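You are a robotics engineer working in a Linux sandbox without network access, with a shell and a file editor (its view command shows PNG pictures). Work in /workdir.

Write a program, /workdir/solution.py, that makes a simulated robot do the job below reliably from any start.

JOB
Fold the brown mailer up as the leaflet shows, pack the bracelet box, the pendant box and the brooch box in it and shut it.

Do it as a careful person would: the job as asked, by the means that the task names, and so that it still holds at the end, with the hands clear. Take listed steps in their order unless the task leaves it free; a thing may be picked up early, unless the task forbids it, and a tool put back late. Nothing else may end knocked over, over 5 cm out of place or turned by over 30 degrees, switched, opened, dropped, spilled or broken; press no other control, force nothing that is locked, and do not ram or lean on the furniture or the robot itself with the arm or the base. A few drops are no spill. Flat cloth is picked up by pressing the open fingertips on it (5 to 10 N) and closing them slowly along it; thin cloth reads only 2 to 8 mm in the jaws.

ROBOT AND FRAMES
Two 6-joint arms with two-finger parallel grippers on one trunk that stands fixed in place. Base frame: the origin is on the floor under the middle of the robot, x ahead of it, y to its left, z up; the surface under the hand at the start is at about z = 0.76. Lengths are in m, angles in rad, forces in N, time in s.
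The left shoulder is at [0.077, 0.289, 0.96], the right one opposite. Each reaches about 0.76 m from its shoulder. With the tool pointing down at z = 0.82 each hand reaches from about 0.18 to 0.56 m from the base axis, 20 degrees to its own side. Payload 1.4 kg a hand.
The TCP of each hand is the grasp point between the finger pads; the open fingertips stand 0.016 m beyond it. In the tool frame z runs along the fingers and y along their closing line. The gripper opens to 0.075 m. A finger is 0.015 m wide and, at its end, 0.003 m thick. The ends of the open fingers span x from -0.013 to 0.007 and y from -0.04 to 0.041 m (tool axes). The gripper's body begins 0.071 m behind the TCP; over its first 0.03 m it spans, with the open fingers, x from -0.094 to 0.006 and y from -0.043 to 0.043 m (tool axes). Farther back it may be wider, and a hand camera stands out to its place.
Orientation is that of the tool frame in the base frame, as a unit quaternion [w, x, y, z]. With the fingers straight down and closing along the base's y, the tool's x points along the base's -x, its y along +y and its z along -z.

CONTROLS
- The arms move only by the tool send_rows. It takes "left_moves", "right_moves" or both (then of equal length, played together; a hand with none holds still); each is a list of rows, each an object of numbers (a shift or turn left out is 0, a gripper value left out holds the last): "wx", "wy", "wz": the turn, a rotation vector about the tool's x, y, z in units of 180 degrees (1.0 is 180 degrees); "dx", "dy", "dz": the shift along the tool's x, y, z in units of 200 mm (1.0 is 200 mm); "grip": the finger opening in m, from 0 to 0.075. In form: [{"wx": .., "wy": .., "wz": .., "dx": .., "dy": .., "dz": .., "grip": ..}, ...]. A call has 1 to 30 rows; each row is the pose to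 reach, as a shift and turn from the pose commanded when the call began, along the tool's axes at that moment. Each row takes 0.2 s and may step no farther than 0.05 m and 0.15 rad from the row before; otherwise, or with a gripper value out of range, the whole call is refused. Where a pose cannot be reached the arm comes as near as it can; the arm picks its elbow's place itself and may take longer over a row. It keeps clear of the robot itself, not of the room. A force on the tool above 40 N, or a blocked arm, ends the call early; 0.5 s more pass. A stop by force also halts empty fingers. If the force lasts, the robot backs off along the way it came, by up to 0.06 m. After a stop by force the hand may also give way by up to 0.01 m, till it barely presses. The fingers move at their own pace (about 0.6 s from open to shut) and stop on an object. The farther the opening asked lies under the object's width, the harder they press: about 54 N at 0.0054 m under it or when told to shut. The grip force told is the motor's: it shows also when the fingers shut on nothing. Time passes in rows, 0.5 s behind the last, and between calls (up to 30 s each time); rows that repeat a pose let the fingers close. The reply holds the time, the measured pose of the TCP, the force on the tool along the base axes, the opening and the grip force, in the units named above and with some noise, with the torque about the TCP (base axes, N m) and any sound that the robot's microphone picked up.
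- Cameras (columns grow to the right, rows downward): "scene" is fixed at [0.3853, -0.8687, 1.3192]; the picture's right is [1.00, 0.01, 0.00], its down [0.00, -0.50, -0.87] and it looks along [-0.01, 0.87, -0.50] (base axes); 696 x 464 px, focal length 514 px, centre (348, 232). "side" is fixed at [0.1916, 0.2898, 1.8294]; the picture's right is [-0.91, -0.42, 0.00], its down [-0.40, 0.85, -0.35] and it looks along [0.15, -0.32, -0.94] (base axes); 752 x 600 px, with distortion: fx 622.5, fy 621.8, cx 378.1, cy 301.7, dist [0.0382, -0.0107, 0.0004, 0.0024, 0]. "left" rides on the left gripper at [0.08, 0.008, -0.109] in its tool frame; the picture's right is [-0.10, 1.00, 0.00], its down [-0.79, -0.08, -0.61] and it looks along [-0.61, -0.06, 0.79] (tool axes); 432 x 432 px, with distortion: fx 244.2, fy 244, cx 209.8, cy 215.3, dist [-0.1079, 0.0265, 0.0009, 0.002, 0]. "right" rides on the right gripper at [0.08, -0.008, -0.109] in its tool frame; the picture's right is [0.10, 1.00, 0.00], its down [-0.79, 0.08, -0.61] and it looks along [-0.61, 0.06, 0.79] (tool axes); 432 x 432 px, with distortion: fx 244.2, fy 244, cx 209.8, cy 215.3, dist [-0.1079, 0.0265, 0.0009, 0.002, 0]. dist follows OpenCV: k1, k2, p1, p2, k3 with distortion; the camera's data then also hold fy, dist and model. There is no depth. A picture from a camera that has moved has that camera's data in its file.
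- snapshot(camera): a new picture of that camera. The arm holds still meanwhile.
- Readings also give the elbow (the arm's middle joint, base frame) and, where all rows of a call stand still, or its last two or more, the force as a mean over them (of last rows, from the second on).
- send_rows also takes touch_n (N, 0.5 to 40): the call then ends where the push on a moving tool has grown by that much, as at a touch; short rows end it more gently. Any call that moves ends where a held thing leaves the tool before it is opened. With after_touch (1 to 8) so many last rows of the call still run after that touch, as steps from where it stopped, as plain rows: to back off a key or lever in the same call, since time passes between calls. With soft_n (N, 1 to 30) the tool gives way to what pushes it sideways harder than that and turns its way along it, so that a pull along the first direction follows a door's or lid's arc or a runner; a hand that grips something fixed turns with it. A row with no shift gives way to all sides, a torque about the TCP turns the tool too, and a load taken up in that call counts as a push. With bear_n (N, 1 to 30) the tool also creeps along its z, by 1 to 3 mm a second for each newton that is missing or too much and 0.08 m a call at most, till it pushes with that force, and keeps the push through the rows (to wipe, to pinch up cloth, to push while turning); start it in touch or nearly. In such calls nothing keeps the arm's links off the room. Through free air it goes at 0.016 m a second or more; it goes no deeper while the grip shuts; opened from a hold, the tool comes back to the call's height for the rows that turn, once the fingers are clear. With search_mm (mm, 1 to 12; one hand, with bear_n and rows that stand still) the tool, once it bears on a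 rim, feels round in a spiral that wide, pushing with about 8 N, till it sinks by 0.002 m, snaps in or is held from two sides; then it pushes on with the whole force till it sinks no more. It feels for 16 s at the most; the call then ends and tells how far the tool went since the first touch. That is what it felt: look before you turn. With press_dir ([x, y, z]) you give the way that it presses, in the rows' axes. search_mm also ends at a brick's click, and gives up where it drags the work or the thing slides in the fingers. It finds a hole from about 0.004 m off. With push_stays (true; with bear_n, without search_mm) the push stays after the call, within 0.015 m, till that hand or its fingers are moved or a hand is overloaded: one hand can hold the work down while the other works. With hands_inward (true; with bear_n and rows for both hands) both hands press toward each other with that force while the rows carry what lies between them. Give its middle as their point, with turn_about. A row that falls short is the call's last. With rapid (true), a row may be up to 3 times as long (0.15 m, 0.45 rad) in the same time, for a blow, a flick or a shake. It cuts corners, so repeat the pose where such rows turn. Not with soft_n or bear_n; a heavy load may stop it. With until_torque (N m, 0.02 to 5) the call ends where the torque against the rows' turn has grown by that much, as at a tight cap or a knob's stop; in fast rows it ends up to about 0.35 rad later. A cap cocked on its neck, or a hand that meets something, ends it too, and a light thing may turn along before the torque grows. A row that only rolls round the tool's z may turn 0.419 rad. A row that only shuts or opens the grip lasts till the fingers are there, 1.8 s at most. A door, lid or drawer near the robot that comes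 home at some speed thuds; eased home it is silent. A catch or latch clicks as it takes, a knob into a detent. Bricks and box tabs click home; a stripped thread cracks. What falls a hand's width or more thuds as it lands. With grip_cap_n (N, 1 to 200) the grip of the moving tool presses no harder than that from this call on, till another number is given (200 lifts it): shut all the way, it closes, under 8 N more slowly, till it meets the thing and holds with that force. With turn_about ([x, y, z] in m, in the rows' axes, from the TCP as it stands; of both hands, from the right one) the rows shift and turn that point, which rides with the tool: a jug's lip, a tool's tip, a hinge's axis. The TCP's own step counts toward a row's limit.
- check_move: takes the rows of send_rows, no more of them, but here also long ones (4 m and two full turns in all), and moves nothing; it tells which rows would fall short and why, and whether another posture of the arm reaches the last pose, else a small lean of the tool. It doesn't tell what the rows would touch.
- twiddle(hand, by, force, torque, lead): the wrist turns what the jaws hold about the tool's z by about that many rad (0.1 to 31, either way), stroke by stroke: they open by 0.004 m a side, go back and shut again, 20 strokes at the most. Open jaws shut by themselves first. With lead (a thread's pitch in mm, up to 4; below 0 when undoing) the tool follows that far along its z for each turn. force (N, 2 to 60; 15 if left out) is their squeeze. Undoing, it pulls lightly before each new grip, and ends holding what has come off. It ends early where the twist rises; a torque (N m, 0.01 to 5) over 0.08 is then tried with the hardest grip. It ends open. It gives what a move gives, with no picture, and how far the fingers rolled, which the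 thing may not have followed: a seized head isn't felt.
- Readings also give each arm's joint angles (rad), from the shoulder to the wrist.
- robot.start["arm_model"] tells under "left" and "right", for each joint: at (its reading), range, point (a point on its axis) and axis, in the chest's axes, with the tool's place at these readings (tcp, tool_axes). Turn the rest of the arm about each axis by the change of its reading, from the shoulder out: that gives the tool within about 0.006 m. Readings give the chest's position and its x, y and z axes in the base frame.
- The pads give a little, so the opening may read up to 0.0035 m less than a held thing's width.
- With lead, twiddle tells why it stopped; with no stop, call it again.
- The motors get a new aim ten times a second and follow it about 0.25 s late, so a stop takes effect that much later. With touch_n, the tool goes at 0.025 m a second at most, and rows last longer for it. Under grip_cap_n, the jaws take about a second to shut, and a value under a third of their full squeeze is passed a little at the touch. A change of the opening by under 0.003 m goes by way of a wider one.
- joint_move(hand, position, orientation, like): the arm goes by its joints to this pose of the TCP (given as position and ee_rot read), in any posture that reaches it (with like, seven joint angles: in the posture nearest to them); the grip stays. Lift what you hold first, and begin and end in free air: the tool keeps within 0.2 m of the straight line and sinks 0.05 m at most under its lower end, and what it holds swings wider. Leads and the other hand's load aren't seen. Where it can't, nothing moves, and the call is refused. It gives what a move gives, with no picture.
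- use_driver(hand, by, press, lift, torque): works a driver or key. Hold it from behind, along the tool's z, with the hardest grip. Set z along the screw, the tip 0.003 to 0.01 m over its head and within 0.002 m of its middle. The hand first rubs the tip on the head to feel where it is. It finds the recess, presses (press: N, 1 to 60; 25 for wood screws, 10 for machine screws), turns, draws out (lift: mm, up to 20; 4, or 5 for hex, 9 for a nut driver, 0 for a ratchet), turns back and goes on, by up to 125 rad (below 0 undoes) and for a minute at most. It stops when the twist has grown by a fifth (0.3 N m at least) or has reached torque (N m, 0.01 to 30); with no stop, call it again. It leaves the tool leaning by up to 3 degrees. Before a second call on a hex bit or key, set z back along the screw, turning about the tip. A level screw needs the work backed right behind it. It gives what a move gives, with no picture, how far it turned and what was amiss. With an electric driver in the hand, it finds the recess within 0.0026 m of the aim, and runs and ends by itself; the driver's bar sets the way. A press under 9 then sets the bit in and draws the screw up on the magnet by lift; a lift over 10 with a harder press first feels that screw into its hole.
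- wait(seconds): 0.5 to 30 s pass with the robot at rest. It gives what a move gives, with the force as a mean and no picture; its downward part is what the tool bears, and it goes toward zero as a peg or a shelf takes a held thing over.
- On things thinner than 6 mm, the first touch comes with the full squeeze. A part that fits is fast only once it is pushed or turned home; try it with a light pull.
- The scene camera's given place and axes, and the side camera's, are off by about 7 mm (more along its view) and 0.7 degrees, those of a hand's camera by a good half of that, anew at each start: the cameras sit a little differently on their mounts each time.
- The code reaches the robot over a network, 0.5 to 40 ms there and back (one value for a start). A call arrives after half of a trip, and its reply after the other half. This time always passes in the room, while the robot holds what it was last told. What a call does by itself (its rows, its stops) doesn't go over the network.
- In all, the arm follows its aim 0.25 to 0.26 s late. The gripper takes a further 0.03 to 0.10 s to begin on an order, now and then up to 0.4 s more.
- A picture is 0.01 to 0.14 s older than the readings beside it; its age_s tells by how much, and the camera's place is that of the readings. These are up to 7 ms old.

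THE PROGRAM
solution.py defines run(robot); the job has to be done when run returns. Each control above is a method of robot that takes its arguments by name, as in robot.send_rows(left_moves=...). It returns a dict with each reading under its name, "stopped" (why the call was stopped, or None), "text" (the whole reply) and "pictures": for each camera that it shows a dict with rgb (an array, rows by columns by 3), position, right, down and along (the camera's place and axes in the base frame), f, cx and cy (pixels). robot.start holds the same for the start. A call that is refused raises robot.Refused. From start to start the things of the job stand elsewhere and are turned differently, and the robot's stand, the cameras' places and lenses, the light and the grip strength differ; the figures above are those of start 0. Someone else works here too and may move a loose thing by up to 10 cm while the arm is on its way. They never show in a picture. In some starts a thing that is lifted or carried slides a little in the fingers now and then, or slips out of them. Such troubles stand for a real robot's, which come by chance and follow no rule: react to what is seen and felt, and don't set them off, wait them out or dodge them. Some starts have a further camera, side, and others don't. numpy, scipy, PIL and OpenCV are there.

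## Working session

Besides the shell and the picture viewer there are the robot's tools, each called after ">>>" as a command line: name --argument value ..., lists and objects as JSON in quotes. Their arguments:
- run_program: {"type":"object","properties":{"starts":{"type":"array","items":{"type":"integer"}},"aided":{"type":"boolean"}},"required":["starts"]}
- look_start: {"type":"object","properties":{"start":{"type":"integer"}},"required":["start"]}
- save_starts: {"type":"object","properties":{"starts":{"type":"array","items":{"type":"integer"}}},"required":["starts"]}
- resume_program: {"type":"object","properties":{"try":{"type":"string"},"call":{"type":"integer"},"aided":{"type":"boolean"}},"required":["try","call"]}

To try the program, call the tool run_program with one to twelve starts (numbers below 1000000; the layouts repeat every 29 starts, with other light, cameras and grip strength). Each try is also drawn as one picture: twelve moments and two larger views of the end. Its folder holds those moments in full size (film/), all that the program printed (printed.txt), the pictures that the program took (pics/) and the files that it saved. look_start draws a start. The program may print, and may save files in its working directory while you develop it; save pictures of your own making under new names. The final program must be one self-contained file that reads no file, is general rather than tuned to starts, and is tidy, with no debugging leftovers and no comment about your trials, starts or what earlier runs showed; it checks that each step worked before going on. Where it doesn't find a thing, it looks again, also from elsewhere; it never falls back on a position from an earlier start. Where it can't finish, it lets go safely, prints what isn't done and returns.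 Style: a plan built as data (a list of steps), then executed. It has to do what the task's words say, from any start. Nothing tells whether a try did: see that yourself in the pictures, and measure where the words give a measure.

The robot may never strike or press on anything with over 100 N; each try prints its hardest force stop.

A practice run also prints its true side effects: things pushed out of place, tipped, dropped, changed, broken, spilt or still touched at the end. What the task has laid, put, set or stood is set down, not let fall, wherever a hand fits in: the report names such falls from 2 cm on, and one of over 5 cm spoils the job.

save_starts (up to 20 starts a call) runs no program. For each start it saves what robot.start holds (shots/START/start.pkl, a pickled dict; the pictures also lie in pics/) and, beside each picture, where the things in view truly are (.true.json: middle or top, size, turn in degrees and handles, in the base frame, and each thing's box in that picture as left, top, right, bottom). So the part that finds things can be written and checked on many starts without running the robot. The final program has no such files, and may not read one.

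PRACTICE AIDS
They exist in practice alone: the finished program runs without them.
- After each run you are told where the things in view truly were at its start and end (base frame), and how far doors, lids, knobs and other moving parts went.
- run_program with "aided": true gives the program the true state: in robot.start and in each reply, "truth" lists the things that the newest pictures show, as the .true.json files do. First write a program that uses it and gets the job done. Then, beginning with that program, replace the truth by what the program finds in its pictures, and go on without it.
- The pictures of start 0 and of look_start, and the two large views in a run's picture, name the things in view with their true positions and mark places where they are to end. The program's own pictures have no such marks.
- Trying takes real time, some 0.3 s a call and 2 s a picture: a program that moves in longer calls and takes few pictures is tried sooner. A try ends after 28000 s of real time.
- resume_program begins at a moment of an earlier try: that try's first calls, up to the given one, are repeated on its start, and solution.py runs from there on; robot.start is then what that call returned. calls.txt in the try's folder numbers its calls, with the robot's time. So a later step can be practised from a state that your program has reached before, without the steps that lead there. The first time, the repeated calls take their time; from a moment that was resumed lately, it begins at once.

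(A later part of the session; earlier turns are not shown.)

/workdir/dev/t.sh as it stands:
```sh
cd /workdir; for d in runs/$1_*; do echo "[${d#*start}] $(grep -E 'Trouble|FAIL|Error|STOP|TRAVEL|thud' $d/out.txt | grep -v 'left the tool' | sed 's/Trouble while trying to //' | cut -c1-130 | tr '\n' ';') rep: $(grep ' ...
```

>>> run_program --starts '[334,363,392,421,325,346,347]' --aided true

```text
start 334: the program ran to its end; ended at 288 s after 171 calls; force stops 0; side effects: none; picture: runs/090_start334/film.png
truly, at the start (base frame, m): brown mailer middle [0.347, 0.391, 0.761], turned -16.0 degrees; bracelet box middle [0.42, 0.087, 0.769], turned -58.0 degrees; brown mailer inside top [0.348, 0.395, 0.763], turned -16.0 degrees; pendant box middle [0.633, 0.147, 0.769], turned -82.0 degrees; brooch box middle [0.61, 0.493, 0.769], turned -153.0 degrees; brown mailer front wall middle [0.319, 0.293, 0.761], turned to 0.0 degrees (shut 90.0, open 0.0); brown mailer left outer wall middle [0.209, 0.431, 0.761], turned to 0.0 degrees (shut 90.0, open 0.0); brown mailer back wall middle [0.376, 0.489, 0.761], turned to -0.0 degrees (shut 90.0, open 0.0); brown mailer left front ear middle [0.19, 0.332, 0.761], turned to -0.0 degrees (shut 90.0, open 0.0); brown mailer right outer wall middle [0.486, 0.35, 0.761], turned to 0.0 degrees (shut 90.0, open 0.0); brown mailer left wall top middle [0.172, 0.442, 0.761], turned to 0.0 degrees (shut 90.0, open 0.0); brown mailer right front ear middle [0.449, 0.256, 0.761], turned to -0.0 degrees (shut 90.0, open 0.0); brown mailer left back ear middle [0.246, 0.525, 0.761], turned to 0.0 degrees (shut 90.0, open 0.0); brown mailer right back ear middle [0.505, 0.45, 0.761], turned to 0.0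 degrees (shut 90.0, open 0.0); brown mailer right wall top middle [0.523, 0.34, 0.761], turned to 0.0 degrees (shut 90.0, open 0.0); brown mailer left inner wall middle [0.135, 0.453, 0.761], turned to 0.0 degrees (shut 90.0, open 0.0)
truly, at the end (base frame, m): brown mailer middle [0.38, 0.281, 0.762], turned 1.0 degrees; bracelet box middle [0.658, -0.095, 0.769], turned -160.0 degrees; brown mailer inside top [0.38, 0.285, 0.763], turned 1.0 degrees; pendant box middle [0.633, 0.147, 0.769], turned -82.0 degrees; brooch box middle [0.61, 0.493, 0.769], turned -153.0 degrees; brown mailer front wall middle [0.382, 0.179, 0.762], turned to 0.1 degrees (shut 90.0, open 0.0); brown mailer right front ear middle [0.517, 0.182, 0.762], turned to 0.0 degrees (shut 90.0, open 0.0); brown mailer left outer wall middle [0.236, 0.279, 0.761], turned to -0.0 degrees (shut 90.0, open 0.0); brown mailer left wall top middle [0.198, 0.278, 0.762], turned to 0.7 degrees (shut 90.0, open 0.0); brown mailer left inner wall middle [0.159, 0.277, 0.762], turned to 0.0 degrees (shut 90.0, open 0.0); brown mailer left front ear middle [0.247, 0.178, 0.762], turned to 0.1 degrees (shut 90.0, open 0.0); brown mailer left back ear middle [0.244, 0.379, 0.762], turned to 0.1 degrees (shut 90.0, open 0.0); brown mailer right outer wall middle [0.524, 0.283, 0.762], turned to 0.0 degrees (shut 90.0, open 0.0); brown mailer back wall middle [0.379, 0.383, 0.761], turned to 0.0 degrees (shut 90.0, open 0.0); brown mailer right wall top middle [0.563, 0.283, 0.762], turned to 0.0 degrees (shut 90.0, open 0.0); brown mailer left lid wing middle [0.254, 0.482, 0.762], turned to 0.1 degrees (shut 90.0, open 0.0)
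truly, parts that move: brown mailer front wall turns from 90 (shut) to 0 (open) degrees: 0 at the start, 0 to 0.1 on the way, 0.1 at the end; brown mailer left outer wall turns from 90 (shut) to 0 (open) degrees: 0 at the start, -0.1 to 0 on the way, -0 at the end; brown mailer back wall turns from 90 (shut) to 0 (open) degrees: -0 at the start, -0 to -0 on the way, 0 at the end; brown mailer left front ear turns from 90 (shut) to 0 (open) degrees: -0 at the start, -0 to 0.1 on the way, 0.1 at the end; brown mailer right outer wall turns from 90 (shut) to 0 (open) degrees: 0 at the start, 0 to 0 on the way, 0 at the end; brown mailer left wall top turns from 90 (shut) to 0 (open) degrees: 0 at the start, 0 to 0.7 on the way, 0.7 at the end; brown mailer right front ear turns from 90 (shut) to 0 (open) degrees: -0 at the start, -0 to -0 on the way, 0 at the end; brown mailer left back ear turns from 90 (shut) to 0 (open) degrees: 0 at the start, 0 to 0.1 on the way, 0.1 at the end

start 363: the program ran to its end; ended at 264 s after 156 calls; force stops 0; side effects: none; picture: runs/090_start363/film.png
truly, at the start (base frame, m): brown mailer middle [0.347, 0.391, 0.761], turned -16.0 degrees; bracelet box middle [0.42, 0.087, 0.769], turned -58.0 degrees; brown mailer inside top [0.348, 0.395, 0.763], turned -16.0 degrees; pendant box middle [0.633, 0.147, 0.769], turned -82.0 degrees; brooch box middle [0.61, 0.493, 0.769], turned -153.0 degrees; brown mailer front wall middle [0.319, 0.293, 0.761], turned to 0.0 degrees (shut 90.0, open 0.0); brown mailer left front ear middle [0.19, 0.332, 0.761], turned to -0.0 degrees (shut 90.0, open 0.0); brown mailer left outer wall middle [0.209, 0.431, 0.761], turned to 0.0 degrees (shut 90.0, open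 0.0); brown mailer left wall top middle [0.172, 0.442, 0.761], turned to 0.0 degrees (shut 90.0, open 0.0); brown mailer left inner wall middle [0.135, 0.453, 0.761], turned to 0.0 degrees (shut 90.0, open 0.0); brown mailer back wall middle [0.376, 0.489, 0.761], turned to -0.0 degrees (shut 90.0, open 0.0); brown mailer left back ear middle [0.246, 0.525, 0.761], turned to 0.0 degrees (shut 90.0, open 0.0); brown mailer right front ear middle [0.449, 0.256, 0.761], turned to -0.0 degrees (shut 90.0, open 0.0); brown mailer right outer wall middle [0.486, 0.35, 0.761], turned to 0.0 degrees (shut 90.0, open 0.0); brown mailer right wall top middle [0.523, 0.34, 0.761], turned to 0.0 degrees (shut 90.0, open 0.0); brown mailer right back ear middle [0.505, 0.45, 0.761], turned to 0.0 degrees (shut 90.0, open 0.0)
truly, at the end (base frame, m): brown mailer middle [0.381, 0.281, 0.762], turned 3.0 degrees; bracelet box middle [0.655, -0.096, 0.769], turned -160.0 degrees; brown mailer inside top [0.381, 0.285, 0.763], turned 3.0 degrees; pendant box middle [0.176, 0.587, 0.769], turned 20.0 degrees; brooch box middle [0.63, 0.584, 0.769], turned -160.0 degrees; brown mailer left front ear middle [0.251, 0.174, 0.762], turned to 0.2 degrees (shut 90.0, open 0.0); brown mailer front wall middle [0.386, 0.18, 0.762], turned to 0.1 degrees (shut 90.0, open 0.0); brown mailer left wall top middle [0.199, 0.272, 0.762], turned to 0.7 degrees (shut 90.0, open 0.0); brown mailer left outer wall middle [0.237, 0.274, 0.761], turned to -0.0 degrees (shut 90.0, open 0.0); brown mailer left inner wall middle [0.16, 0.27, 0.762], turned to -0.0 degrees (shut 90.0, open 0.0); brown mailer right front ear middle [0.521, 0.187, 0.762], turned to 0.0 degrees (shut 90.0, open 0.0); brown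 mailer left back ear middle [0.241, 0.375, 0.762], turned to 0.1 degrees (shut 90.0, open 0.0); brown mailer right outer wall middle [0.525, 0.288, 0.762], turned to 0.0 degrees (shut 90.0, open 0.0); brown mailer back wall middle [0.376, 0.383, 0.762], turned to 0.0 degrees (shut 90.0, open 0.0); brown mailer right wall top middle [0.564, 0.29, 0.762], turned to 0.0 degrees (shut 90.0, open 0.0); brown mailer right inner wall middle [0.602, 0.292, 0.762], turned to 0.0 degrees (shut 90.0, open 0.0)
truly, parts that move: brown mailer front wall turns from 90 (shut) to 0 (open) degrees: 0 at the start, 0 to 0.1 on the way, 0.1 at the end; brown mailer left front ear turns from 90 (shut) to 0 (open) degrees: -0 at the start, -0 to 0.2 on the way, 0.2 at the end; brown mailer left outer wall turns from 90 (shut) to 0 (open) degrees: 0 at the start, 0 to 0 on the way, -0 at the end; brown mailer left wall top turns from 90 (shut) to 0 (open) degrees: 0 at the start, 0 to 0.7 on the way, 0.7 at the end; brown mailer left inner wall turns from 90 (shut) to 0 (open) degrees: 0 at the start, 0 to 0 on the way, -0 at the end; brown mailer back wall turns from 90 (shut) to 0 (open) degrees: -0 at the start, -0 to -0 on the way, 0 at the end; brown mailer left back ear turns from 90 (shut) to 0 (open) degrees: 0 at the start, 0 to 0.1 on the way, 0.1 at the end; brown mailer right front ear turns from 90 (shut) to 0 (open) degrees: -0 at the start, -0 to -0 on the way, 0 at the end

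start 392: the program ran to its end; ended at 289 s after 177 calls; force stops 0; side effects: none; picture: runs/090_start392/film.png
truly, at the start (base frame, m): brown mailer middle [0.347, 0.391, 0.761], turned -16.0 degrees; bracelet box middle [0.42, 0.087, 0.769], turned -58.0 degrees; brown mailer inside top [0.348, 0.395, 0.763], turned -16.0 degrees; pendant box middle [0.633, 0.147, 0.769], turned -82.0 degrees; brooch box middle [0.61, 0.493, 0.769], turned -153.0 degrees; brown mailer front wall middle [0.319, 0.293, 0.761], turned to 0.0 degrees (shut 90.0, open 0.0); brown mailer left front ear middle [0.19, 0.332, 0.761], turned to -0.0 degrees (shut 90.0, open 0.0); brown mailer left outer wall middle [0.209, 0.431, 0.761], turned to 0.0 degrees (shut 90.0, open 0.0); brown mailer right front ear middle [0.449, 0.256, 0.761], turned to -0.0 degrees (shut 90.0, open 0.0); brown mailer left wall top middle [0.172, 0.442, 0.761], turned to 0.0 degrees (shut 90.0, open 0.0); brown mailer right outer wall middle [0.486, 0.35, 0.761], turned to 0.0 degrees (shut 90.0, open 0.0); brown mailer back wall middle [0.376, 0.489, 0.761], turned to -0.0 degrees (shut 90.0, open 0.0); brown mailer left inner wall middle [0.135, 0.453, 0.761], turned to 0.0 degrees (shut 90.0, open 0.0); brown mailer left back ear middle [0.246, 0.525, 0.761], turned to 0.0 degrees (shut 90.0, open 0.0); brown mailer right wall top middle [0.523, 0.34, 0.761], turned to 0.0 degrees (shut 90.0, open 0.0); brown mailer right back ear middle [0.505, 0.45, 0.761], turned to 0.0 degrees (shut 90.0, open 0.0)
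truly, at the end (base frame, m): brown mailer middle [0.363, 0.264, 0.762], turned -5.0 degrees; bracelet box middle [0.666, -0.1, 0.769], turned -10.0 degrees; brown mailer inside top [0.364, 0.268, 0.763], turned -5.0 degrees; pendant box middle [0.634, 0.145, 0.769], turned -81.0 degrees; brooch box middle [0.61, 0.493, 0.769], turned -153.0 degrees; brown mailer right front ear middle [0.49, 0.153, 0.762], turned to 0.0 degrees (shut 90.0, open 0.0); brown mailer front wall middle [0.355, 0.163, 0.762], turned to 0.1 degrees (shut 90.0, open 0.0); brown mailer right outer wall middle [0.507, 0.252, 0.762], turned to 0.0 degrees (shut 90.0, open 0.0); brown mailer right wall top middle [0.546, 0.249, 0.762], turned to 0.0 degrees (shut 90.0, open 0.0); brown mailer right inner wall middle [0.584, 0.246, 0.762], turned to 0.0 degrees (shut 90.0, open 0.0); brown mailer right back ear middle [0.506, 0.353, 0.762], turned to 0.0 degrees (shut 90.0, open 0.0); brown mailer back wall middle [0.372, 0.366, 0.762], turned to -0.0 degrees (shut 90.0, open 0.0); brown mailer left front ear middle [0.22, 0.175, 0.762], turned to 0.1 degrees (shut 90.0, open 0.0); brown mailer left outer wall middle [0.22, 0.276, 0.762], turned to 0.0 degrees (shut 90.0, open 0.0); brown mailer left wall top middle [0.181, 0.28, 0.762], turned to 0.2 degrees (shut 90.0, open 0.0); brown mailer left inner wall middle [0.143, 0.283, 0.762], turned to -0.1 degrees (shut 90.0, open 0.0)
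truly, parts that move: brown mailer front wall turns from 90 (shut) to 0 (open) degrees: 0 at the start, 0 to 0.1 on the way, 0.1 at the end; brown mailer left front ear turns from 90 (shut) to 0 (open) degrees: -0 at the start, -0 to 0.1 on the way, 0.1 at the end; brown mailer left outer wall turns from 90 (shut) to 0 (open) degrees: 0 at the start, 0 to 0 on the way, 0 at the end; brown mailer right front ear turns from 90 (shut) to 0 (open) degrees: -0 at the start, -0 to -0 on the way, 0 at the end; brown mailer left wall top turns from 90 (shut) to 0 (open) degrees: 0 at the start, 0 to 0.2 on the way, 0.2 at the end; brown mailer right outer wall turns from 90 (shut) to 0 (open) degrees: 0 at the start, 0 to 0 on the way, 0 at the end; brown mailer back wall turns from 90 (shut) to 0 (open) degrees: -0 at the start, -0 to -0 on the way, -0 at the end; brown mailer left inner wall turns from 90 (shut) to 0 (open) degrees: 0 at the start, -0.1 to 0 on the way, -0.1 at the end

start 421: the program ran to its end; ended at 276 s after 166 calls; force stops 0; side effects: none; picture: runs/090_start421/film.png
truly, at the start (base frame, m): brown mailer middle [0.347, 0.391, 0.761], turned -16.0 degrees; bracelet box middle [0.42, 0.087, 0.769], turned -58.0 degrees; brown mailer inside top [0.348, 0.395, 0.763], turned -16.0 degrees; pendant box middle [0.633, 0.147, 0.769], turned -82.0 degrees; brooch box middle [0.61, 0.493, 0.769], turned -153.0 degrees; brown mailer left back ear middle [0.246, 0.525, 0.761], turned to 0.0 degrees (shut 90.0, open 0.0); brown mailer back wall middle [0.376, 0.489, 0.761], turned to -0.0 degrees (shut 90.0, open 0.0); brown mailer left outer wall middle [0.209, 0.431, 0.761], turned to 0.0 degrees (shut 90.0, open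 0.0); brown mailer left wall top middle [0.172, 0.442, 0.761], turned to 0.0 degrees (shut 90.0, open 0.0); brown mailer left inner wall middle [0.135, 0.453, 0.761], turned to 0.0 degrees (shut 90.0, open 0.0); brown mailer left lid wing middle [0.285, 0.621, 0.761], turned to 0.0 degrees (shut 90.0, open 0.0); brown mailer left front ear middle [0.19, 0.332, 0.761], turned to -0.0 degrees (shut 90.0, open 0.0); brown mailer front wall middle [0.319, 0.293, 0.761], turned to 0.0 degrees (shut 90.0, open 0.0); brown mailer lid middle [0.404, 0.585, 0.761], turned to -0.0 degrees (shut 90.0, open 0.0); brown mailer right back ear middle [0.505, 0.45, 0.761], turned to 0.0 degrees (shut 90.0, open 0.0); brown mailer right outer wall middle [0.486, 0.35, 0.761], turned to 0.0 degrees (shut 90.0, open 0.0)
truly, at the end (base frame, m): brown mailer middle [0.377, 0.29, 0.762], turned 3.0 degrees; bracelet box middle [0.658, -0.118, 0.769], turned -145.0 degrees; brown mailer inside top [0.377, 0.294, 0.763], turned 3.0 degrees; pendant box middle [0.633, 0.147, 0.769], turned -82.0 degrees; brooch box middle [0.61, 0.493, 0.769], turned -153.0 degrees; brown mailer left wall top middle [0.194, 0.281, 0.762], turned to 0.8 degrees (shut 90.0, open 0.0); brown mailer left inner wall middle [0.156, 0.279, 0.762], turned to 0.0 degrees (shut 90.0, open 0.0); brown mailer front wall middle [0.382, 0.188, 0.762], turned to 0.1 degrees (shut 90.0, open 0.0); brown mailer left outer wall middle [0.233, 0.283, 0.761], turned to -0.0 degrees (shut 90.0, open 0.0); brown mailer right front ear middle [0.517, 0.195, 0.762], turned to 0.0 degrees (shut 90.0, open 0.0); brown mailer left front ear middle [0.247, 0.183, 0.762], turned to 0.0 degrees (shut 90.0, open 0.0); brown mailer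 left back ear middle [0.238, 0.384, 0.762], turned to 0.1 degrees (shut 90.0, open 0.0); brown mailer right outer wall middle [0.521, 0.296, 0.762], turned to 0.0 degrees (shut 90.0, open 0.0); brown mailer back wall middle [0.372, 0.392, 0.761], turned to 0.0 degrees (shut 90.0, open 0.0); brown mailer right wall top middle [0.56, 0.298, 0.762], turned to 0.0 degrees (shut 90.0, open 0.0); brown mailer left lid wing middle [0.244, 0.487, 0.762], turned to 0.1 degrees (shut 90.0, open 0.0)
truly, parts that move: brown mailer left back ear turns from 90 (shut) to 0 (open) degrees: 0 at the start, 0 to 0.1 on the way, 0.1 at the end; brown mailer back wall turns from 90 (shut) to 0 (open) degrees: -0 at the start, -0 to -0 on the way, 0 at the end; brown mailer left outer wall turns from 90 (shut) to 0 (open) degrees: 0 at the start, 0 to 0 on the way, -0 at the end; brown mailer left wall top turns from 90 (shut) to 0 (open) degrees: 0 at the start, 0 to 0.8 on the way, 0.8 at the end; brown mailer left inner wall turns from 90 (shut) to 0 (open) degrees: 0 at the start, 0 to 0 on the way, 0 at the end; brown mailer left lid wing turns from 90 (shut) to 0 (open) degrees: 0 at the start, 0 to 0.1 on the way, 0.1 at the end; brown mailer left front ear turns from 90 (shut) to 0 (open) degrees: -0 at the start, -0 to -0 on the way, 0 at the end; brown mailer front wall turns from 90 (shut) to 0 (open) degrees: 0 at the start, 0 to 0.1 on the way, 0.1 at the end

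start 325: the program ran to its end; ended at 978 s after 509 calls; force stops 0; side effects: none; picture: runs/090_start325/film.png
truly, at the start (base frame, m): brown mailer middle [0.375, 0.072, 0.761], turned -73.0 degrees; bracelet box middle [0.347, -0.279, 0.769], turned -66.0 degrees; brown mailer inside top [0.379, 0.073, 0.763], turned -73.0 degrees; pendant box middle [0.569, -0.27, 0.769], turned -27.0 degrees; brooch box middle [0.655, -0.147, 0.769], turned 137.0 degrees; brown mailer front wall middle [0.277, 0.043, 0.761], turned to 0.0 degrees (shut 90.0, open 0.0); brown mailer right front ear middle [0.317, -0.086, 0.761], turned to -0.0 degrees (shut 90.0, open 0.0); brown mailer left front ear middle [0.24, 0.172, 0.761], turned to -0.0 degrees (shut 90.0, open 0.0); brown mailer right wall top middle [0.427, -0.103, 0.761], turned to 0.0 degrees (shut 90.0, open 0.0); brown mailer right inner wall middle [0.438, -0.14, 0.761], turned to 0.0 degrees (shut 90.0, open 0.0); brown mailer right outer wall middle [0.416, -0.066, 0.761], turned to 0.0 degrees (shut 90.0, open 0.0); brown mailer left outer wall middle [0.333, 0.21, 0.761], turned to 0.0 degrees (shut 90.0, open 0.0); brown mailer left wall top middle [0.322, 0.247, 0.761], turned to 0.0 degrees (shut 90.0, open 0.0); brown mailer left inner wall middle [0.311, 0.284, 0.761], turned to 0.0 degrees (shut 90.0, open 0.0); brown mailer back wall middle [0.473, 0.101, 0.761], turned to -0.0 degrees (shut 90.0, open 0.0); brown mailer left back ear middle [0.433, 0.23, 0.761], turned to 0.0 degrees (shut 90.0, open 0.0)
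truly, at the end (base frame, m): brown mailer middle [0.427, 0.133, 0.761], turned -89.0 degrees; bracelet box middle [0.469, 0.133, 0.772], turned 93.0 degrees; brown mailer inside top [0.431, 0.133, 0.763], turned -89.0 degrees; pendant box middle [0.403, 0.164, 0.772], turned 91.0 degrees; brooch box middle [0.407, 0.087, 0.772], turned -178.0 degrees; brown mailer left wall top middle [0.424, 0.238, 0.833], turned to 86.7 degrees (shut 90.0, open 0.0); brown mailer right wall top middle [0.43, 0.027, 0.832], turned to 93.4 degrees (shut 90.0, open 0.0); brown mailer left front ear middle [0.386, 0.237, 0.798], turned to 89.6 degrees (shut 90.0, open 0.0); brown mailer left lid wing middle [0.425, 0.227, 0.804], turned to 95.8 degrees (shut 90.0, open 0.0); brown mailer left outer wall middle [0.424, 0.241, 0.797], turned to 89.6 degrees (shut 90.0, open 0.0); brown mailer left inner wall middle [0.424, 0.234, 0.798], turned to 92.7 degrees (shut 90.0, open 0.0); brown mailer right front ear middle [0.391, 0.027, 0.798], turned to 89.6 degrees (shut 90.0, open 0.0); brown mailer right lid wing middle [0.43, 0.039, 0.804], turned to 97.2 degrees (shut 90.0, open 0.0); brown mailer right outer wall middle [0.43, 0.024, 0.797], turned to 89.6 degrees (shut 90.0, open 0.0); brown mailer right inner wall middle [0.429, 0.031, 0.797], turned to 86.0 degrees (shut 90.0, open 0.0); brown mailer left back ear middle [0.46, 0.239, 0.795], turned to 89.6 degrees (shut 90.0, open 0.0)
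truly, parts that move: brown mailer front wall turns from 90 (shut) to 0 (open) degrees: 0 at the start, 0 to 156.9 on the way, 86.1 at the end; brown mailer right front ear turns from 90 (shut) to 0 (open) degrees: -0 at the start, -64.3 to 152.2 on the way, 89.6 at the end; brown mailer left front ear turns from 90 (shut) to 0 (open) degrees: -0 at the start, -58.7 to 152.5 on the way, 89.6 at the end; brown mailer right wall top turns from 90 (shut) to 0 (open) degrees: 0 at the start, 0 to 99.9 on the way, 93.4 at the end; brown mailer right inner wall turns from 90 (shut) to 0 (open) degrees: 0 at the start, -1.5 to 109.7 on the way, 86 at the end; brown mailer right outer wall turns from 90 (shut) to 0 (open) degrees: 0 at the start, -0.1 to 90.3 on the way, 89.6 at the end; brown mailer left outer wall turns from 90 (shut) to 0 (open) degrees: 0 at the start, -0.1 to 90.3 on the way, 89.6 at the end; brown mailer left wall top turns from 90 (shut) to 0 (open) degrees: 0 at the start, 0 to 100.3 on the way, 86.7 at the end

start 346: the program ran to its end; ended at 992 s after 513 calls; force stops 0; side effects: none; picture: runs/090_start346/film.png
truly, at the start (base frame, m): brown mailer middle [0.421, 0.142, 0.761], turned -94.0 degrees; bracelet box middle [0.236, -0.221, 0.769], turned -96.0 degrees; brown mailer inside top [0.425, 0.142, 0.763], turned -94.0 degrees; pendant box middle [0.34, -0.196, 0.769], turned -116.0 degrees; brooch box middle [0.554, -0.189, 0.769], turned -12.0 degrees; brown mailer right inner wall middle [0.407, -0.079, 0.761], turned to 0.0 degrees (shut 90.0, open 0.0); brown mailer right wall top middle [0.409, -0.041, 0.761], turned to 0.0 degrees (shut 90.0, open 0.0); brown mailer right front ear middle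 [0.312, 0.014, 0.761], turned to -0.0 degrees (shut 90.0, open 0.0); brown mailer front wall middle [0.32, 0.148, 0.761], turned to 0.0 degrees (shut 90.0, open 0.0); brown mailer right outer wall middle [0.412, -0.002, 0.761], turned to 0.0 degrees (shut 90.0, open 0.0); brown mailer right back ear middle [0.513, 0.001, 0.761], turned to 0.0 degrees (shut 90.0, open 0.0); brown mailer left front ear middle [0.329, 0.283, 0.761], turned to -0.0 degrees (shut 90.0, open 0.0); brown mailer left outer wall middle [0.43, 0.285, 0.761], turned to 0.0 degrees (shut 90.0, open 0.0); brown mailer back wall middle [0.523, 0.135, 0.761], turned to -0.0 degrees (shut 90.0, open 0.0); glue gun trigger middle [0.501, -0.444, 0.813], turned to -0.0 degrees (shut 0.0, open 20.0); brown mailer left wall top middle [0.433, 0.324, 0.761], turned to 0.0 degrees (shut 90.0, open 0.0)
truly, at the end (base frame, m): brown mailer middle [0.412, 0.13, 0.761], turned -88.0 degrees; bracelet box middle [0.452, 0.129, 0.772], turned -86.0 degrees; brown mailer inside top [0.416, 0.13, 0.763], turned -88.0 degrees; pendant box middle [0.388, 0.159, 0.772], turned -90.0 degrees; brooch box middle [0.385, 0.073, 0.772], turned 91.0 degrees; brown mailer left wall top middle [0.409, 0.235, 0.833], turned to 89.8 degrees (shut 90.0, open 0.0); brown mailer right wall top middle [0.415, 0.025, 0.833], turned to 87.4 degrees (shut 90.0, open 0.0); brown mailer left front ear middle [0.372, 0.234, 0.797], turned to 89.6 degrees (shut 90.0, open 0.0); brown mailer left lid wing middle [0.41, 0.224, 0.804], turned to 96.6 degrees (shut 90.0, open 0.0); brown mailer right front ear middle [0.377, 0.024, 0.797], turned to 89.6 degrees (shut 90.0, open 0.0); brown mailer left outer wall middle [0.409, 0.239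, 0.797], turned to 89.6 degrees (shut 90.0, open 0.0); brown mailer left inner wall middle [0.409, 0.231, 0.798], turned to 89.7 degrees (shut 90.0, open 0.0); brown mailer right lid wing middle [0.415, 0.036, 0.804], turned to 96.2 degrees (shut 90.0, open 0.0); brown mailer right outer wall middle [0.415, 0.022, 0.797], turned to 89.6 degrees (shut 90.0, open 0.0); brown mailer right inner wall middle [0.415, 0.029, 0.798], turned to 92.0 degrees (shut 90.0, open 0.0); brown mailer lid middle [0.412, 0.13, 0.83], turned to 91.0 degrees (shut 90.0, open 0.0)
truly, parts that move: brown mailer right inner wall turns from 90 (shut) to 0 (open) degrees: 0 at the start, -1.5 to 110.1 on the way, 92 at the end; brown mailer right wall top turns from 90 (shut) to 0 (open) degrees: 0 at the start, 0 to 99.9 on the way, 87.4 at the end; brown mailer right front ear turns from 90 (shut) to 0 (open) degrees: -0 at the start, -64.6 to 154.8 on the way, 89.6 at the end; brown mailer front wall turns from 90 (shut) to 0 (open) degrees: 0 at the start, 0 to 157 on the way, 88.3 at the end; brown mailer right outer wall turns from 90 (shut) to 0 (open) degrees: 0 at the start, 0 to 90.4 on the way, 89.6 at the end; brown mailer right back ear turns from 90 (shut) to 0 (open) degrees: 0 at the start, -78.2 to 157.3 on the way, 89.6 at the end; brown mailer left front ear turns from 90 (shut) to 0 (open) degrees: -0 at the start, -59.3 to 158.8 on the way, 89.6 at the end; brown mailer left outer wall turns from 90 (shut) to 0 (open) degrees: 0 at the start, -0.1 to 90.4 on the way, 89.6 at the end

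start 347: the program ran to its end; ended at 1009 s after 528 calls; force stops 0; side effects: none; picture: runs/090_start347/film.png
truly, at the start (base frame, m): brown mailer middle [0.403, 0.072, 0.761], turned -84.0 degrees; bracelet box middle [0.328, -0.269, 0.769], turned -70.0 degrees; brown mailer inside top [0.407, 0.073, 0.763], turned -84.0 degrees; pendant box middle [0.602, -0.285, 0.769], turned 157.0 degrees; brooch box middle [0.596, -0.166, 0.769], turned 43.0 degrees; brown mailer front wall middle [0.302, 0.062, 0.761], turned to 0.0 degrees (shut 90.0, open 0.0); brown mailer right front ear middle [0.317, -0.073, 0.761], turned to -0.0 degrees (shut 90.0, open 0.0); brown mailer right inner wall middle [0.427, -0.148, 0.761], turned to 0.0 degrees (shut 90.0, open 0.0); brown mailer left front ear middle [0.288, 0.196, 0.761], turned to -0.0 degrees (shut 90.0, open 0.0); brown mailer right wall top middle [0.422, -0.109, 0.761], turned to 0.0 degrees (shut 90.0, open 0.0); brown mailer right outer wall middle [0.418, -0.071, 0.761], turned to 0.0 degrees (shut 90.0, open 0.0); brown mailer left outer wall middle [0.388, 0.216, 0.761], turned to 0.0 degrees (shut 90.0, open 0.0); brown mailer left wall top middle [0.384, 0.254, 0.761], turned to 0.0 degrees (shut 90.0, open 0.0); brown mailer back wall middle [0.505, 0.083, 0.761], turned to -0.0 degrees (shut 90.0, open 0.0); brown mailer left inner wall middle [0.379, 0.292, 0.761], turned to 0.0 degrees (shut 90.0, open 0.0); brown mailer right back ear middle [0.517, -0.051, 0.761], turned to 0.0 degrees (shut 90.0, open 0.0)
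truly, at the end (base frame, m): brown mailer middle [0.422, 0.132, 0.761], turned -89.0 degrees; bracelet box middle [0.466, 0.13, 0.772], turned 90.0 degrees; brown mailer inside top [0.426, 0.132, 0.763], turned -89.0 degrees; pendant box middle [0.401, 0.163, 0.772], turned -87.0 degrees; brooch box middle [0.398, 0.089, 0.772], turned 90.0 degrees; brown mailer left wall top middle [0.421, 0.237, 0.832], turned to 90.5 degrees (shut 90.0, open 0.0); brown mailer right wall top middle [0.423, 0.027, 0.832], turned to 90.4 degrees (shut 90.0, open 0.0); brown mailer left lid wing middle [0.422, 0.226, 0.804], turned to 96.4 degrees (shut 90.0, open 0.0); brown mailer left front ear middle [0.384, 0.237, 0.797], turned to 89.6 degrees (shut 90.0, open 0.0); brown mailer left outer wall middle [0.421, 0.241, 0.797], turned to 89.6 degrees (shut 90.0, open 0.0); brown mailer left inner wall middle [0.421, 0.234, 0.797], turned to 88.9 degrees (shut 90.0, open 0.0); brown mailer right front ear middle [0.386, 0.027, 0.797], turned to 89.6 degrees (shut 90.0, open 0.0); brown mailer right lid wing middle [0.423, 0.038, 0.804], turned to 96.2 degrees (shut 90.0, open 0.0); brown mailer right outer wall middle [0.423, 0.024, 0.797], turned to 89.6 degrees (shut 90.0, open 0.0); brown mailer right inner wall middle [0.423, 0.031, 0.797], turned to 89.0 degrees (shut 90.0, open 0.0); brown mailer left back ear middle [0.457, 0.238, 0.795], turned to 89.6 degrees (shut 90.0, open 0.0)
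truly, parts that move: brown mailer front wall turns from 90 (shut) to 0 (open) degrees: 0 at the start, 0 to 157.1 on the way, 88.3 at the end; brown mailer right front ear turns from 90 (shut) to 0 (open) degrees: -0 at the start, -65 to 156.7 on the way, 89.6 at the end; brown mailer right inner wall turns from 90 (shut) to 0 (open) degrees: 0 at the start, -1.5 to 110.3 on the way, 89 at the end; brown mailer left front ear turns from 90 (shut) to 0 (open) degrees: -0 at the start, -59.5 to 155.8 on the way, 89.6 at the end; brown mailer right wall top turns from 90 (shut) to 0 (open) degrees: 0 at the start, 0 to 99.8 on the way, 90.4 at the end; brown mailer right outer wall turns from 90 (shut) to 0 (open) degrees: 0 at the start, -0.1 to 90.3 on the way, 89.6 at the end; brown mailer left outer wall turns from 90 (shut) to 0 (open) degrees: 0 at the start, -0.1 to 90.3 on the way, 89.6 at the end; brown mailer left wall top turns from 90 (shut) to 0 (open) degrees: 0 at the start, 0 to 99.1 on the way, 90.5 at the end
```

```bash
cd /workdir; sh dev/t.sh 090
```

```text
[325]  rep:  
[334] move the boxes out of the way: there is no room for the hands.;move the boxes out of the way: there is no room for the hands.;move the boxes out of the way: there is no room for the hands.;move the boxes out of the way: there is no room for the hands.;move the boxes out of the way: there is no room for the hands.;move the boxes out of the way: there is no room for the hands.;move the boxes out of the way: there is no room for the hands.;move the boxes out of the way: there is no room for the hands.;move the boxes out of the way: there is no room for the hands.;bring the blank within reach of both hands: there is no room for the hands.;bring the blank within reach of both hands: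 there is no room for the hands.;bring the blank within reach of both hands: there is no room for the hands.;bring the blank within reach of both hands: there is no room for the hands.;FAILED 171 could not bring the blank within reach of both hands ['execute']; rep:  6 move the boxes out of the way; 
[346]  rep:  
[347]  rep:  
[363] bring the blank within reach of both hands: there is no room for the hands.;bring the blank within reach of both hands: there is no room for the hands.;bring the blank within reach of both hands: there is no room for the hands.;bring the blank within reach of both hands: there is no room for the hands.;FAILED 156 could not bring the blank within reach of both hands ['execute']; rep:  2 move the boxes out of the way; 
[392] move the boxes out of the way: the bracelet box is no longer where it was.;move the boxes out of the way: there is no room for the hands.;move the boxes out of the way: there is no room for the hands.;move the boxes out of the way: there is no room for the hands.;move the boxes out of the way: there is no room for the hands.;move the boxes out of the way: there is no room for the hands.;move the boxes out of the way: there is no room for the hands.;move the boxes out of the way: there is no room for the hands.;move the boxes out of the way: there is no room for the hands.;bring the blank within reach of both hands: there is no room for the hands.;bring the blank within reach of both hands: there is no room for the hands.;bring the blank within reach of both hands: there is no room for the hands.;bring the blank within reach of both hands: there is no room for the hands.;FAILED 177 could not bring the blank within reach of both hands ['execute']; rep:  7 move the boxes out of the way; 
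[421] move the boxes out of the way: there is no room for the hands.;move the boxes out of the way: there is no room for the hands.;move the boxes out of the way: there is no room for the hands.;move the boxes out of the way: there is no room for the hands.;move the boxes out of the way: there is no room for the hands.;move the boxes out of the way: there is no room for the hands.;move the boxes out of the way: there is no room for the hands.;move the boxes out of the way: there is no room for the hands.;move the boxes out of the way: there is no room for the hands.;bring the blank within reach of both hands: there is no room for the hands.;bring the blank within reach of both hands: there is no room for the hands.;bring the blank within reach of both hands: there is no room for the hands.;bring the blank within reach of both hands: there is no room for the hands.;FAILED 166 could not bring the blank within reach of both hands ['execute']; rep:  8 move the boxes out of the way; 
```

```bash
cd /workdir; ls; ls dev; wc -l src/*; cat src/h_plan.py
```

```text
dev
keep
pics
runs
shots
solution.py
src
src_063
start0
tmp
__pycache__
avg.png
build.sh
cal
cal.pkl
calfit.py
calfit2.py
chk.pkl
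common.py
crop.py
dry.py
dryall.sh
e_tmp.py
ed.py
edge.py
ends.py
evb.py
evl.py
exp1.py
f.sh
feas.py
final.py
fitcol.py
flat0.py
flow.py
flow1.py
harness.py
kin.py
last.sh
lk.py
maps.py
maps2.py
mk.sh
mkcal.py
mkset.py
models.pkl
o.sh
outs.sh
ov.py
poses.npy
q.py
rig0.py
s.sh
show.py
sol.py
t.sh
t1.py
t2.py
t3.py
t_cal.py
t_col.py
t_find.py
tips.py
tr.py
try.py
tt.py
vw.py
why.py
   208 src/a_geom.py
    92 src/b_card.py
   488 src/c_vision.py
   363 src/d_motion.py
   281 src/e_strokes.py
   208 src/f_look.py
   543 src/g_job.py
    90 src/h_plan.py
  2273 total


# ---------------------------------------------------------------- the plan

@dataclass
class Step:
    name: str
    action: Callable
    subject: str
    done: Callable
    station: Station = None
    creases: tuple = ()  # those that the step may leave at any angle
    tries: int = 4
    vital: bool = True


def bent(low, high, *creases):
    """A test of whether these creases' angles add up to something between low and high."""
    return lambda job: low <= sum(job.angles[name] for name in creases) <= high


def surveyed_from_near(job):
    return job.surveyed_at is not None and len(job.hands_in_reach(job.surveyed_at)) == 2


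def wing_can_be_gripped(job):
    return job.angles["back wall"] > 60 or on_face("left lid wing", job.angles, 60, 212)[2] > 12


def wing_folded(side):
    """Once the lid is part of the way down, the side wall guides the wing."""
    return lambda job: (80 if job.lid_is_down() else 87) <= job.angles[f"{side} lid wing"] <= 120


def ears_folded(side):
    return lambda job: min(job.angles[f"{side} {end} ear"] for end in ("front", "back")) >= EAR_LEAST


def lid_is_clear(job):
    return bent(0, 80, "back wall", "lid")(job) or len(job.packed) == len(BOX_SIZES)


def is_shut(job):
    return on_face("lid", job.angles, PANELS["lid"].length, 0)[2] < 86


def build_plan():
    plan = [
        Step("move the boxes out of the way", Job.clear_way, "", lambda job: job.erected() or not job.in_the_way(),
             tries=10, vital=False),
        Step("bring the blank within reach of both hands", Job.survey_again, "", surveyed_from_near, FOR_BACK),
        Step("lift a lid wing", Job.crease_wing, "left", wing_can_be_gripped, FOR_BACK, ("left lid wing",)),
        Step("raise the back wall", Job.back_wall, "left", bent(72, 110, "back wall"), FOR_BACK,
             ("back wall", "lid", "left lid wing", "left back ear", "right back ear")),
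        Step("raise the front wall", Job.front_wall, "left", bent(72, 110, "front wall"), FOR_FRONT,
             ("front wall", "left front ear", "right front ear"))]
    plan += [Step(f"fold the {side} ears in", Job.ears, side, ears_folded(side), FOR_FRONT,
                  (f"{side} front ear", f"{side} back ear")) for side in SIGN]
    for side in SIGN:
        creases = tuple(side_swings(side, 0, 0))
        plan += [
            Step(f"raise the {side} side", Job.raise_side, side, bent(40, 290, *creases),
                 FOR_RIGHT_EDGE if side == "right" else FOR_SIDES, creases),
            Step(f"roll the {side} side in", Job.roll_side, side, lambda job, side=side: side in job.standing_sides(),
                 FOR_SIDES, creases),
            Step(f"click the {side} tabs home", Job.latch_side, side, lambda job, side=side: job.clicks[side] >= 2,
                 FOR_SIDES, creases, tries=2, vital=False)]
    plan += [Step("lean the lid back", Job.lean_lid, "right", lid_is_clear, FOR_LID, ("lid", "tuck flap"), tries=2, vital=False)]
    plan += [Step(f"pack the {name}", Job.pack, name, lambda job, name=name: name in job.packed, FOR_LID, tries=9)
             for name in BOX_SIZES]
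    plan += [Step("push the boxes clear of the walls", Job.tidy, "left", lambda job: not job.jutting(), FOR_LID, vital=False)]
    plan += [Step("fold the tuck flap", Job.tuck_flap, "right", bent(52, 115, "tuck flap"), FOR_LID, ("lid", "tuck flap"))]
    plan += [Step(f"fold the {side} lid wing", Job.lid_wing, side, wing_folded(side), FOR_LID,
                  ("lid", "tuck flap", f"{side} lid wing")) for side in ("right", "left")]
    return plan + [Step("shut the lid", Job.shut, "right", is_shut, FOR_LID,
                        ("lid", "tuck flap", "left lid wing", "right lid wing"), tries=5)]


def run(robot):
    job, plan = Job(robot), build_plan()
    try:
        job.find_blank()
        job.survey()
        job.scan_table()
        job.execute(plan)
    except Failed as failure:
        print(f"Giving up: {failure}.")
        job.withdraw()
    undone = [step.name for step in plan if not step.done(job)]
    print("Not done: " + "; ".join(undone) if undone else "The mailer is folded, packed and shut.")
```

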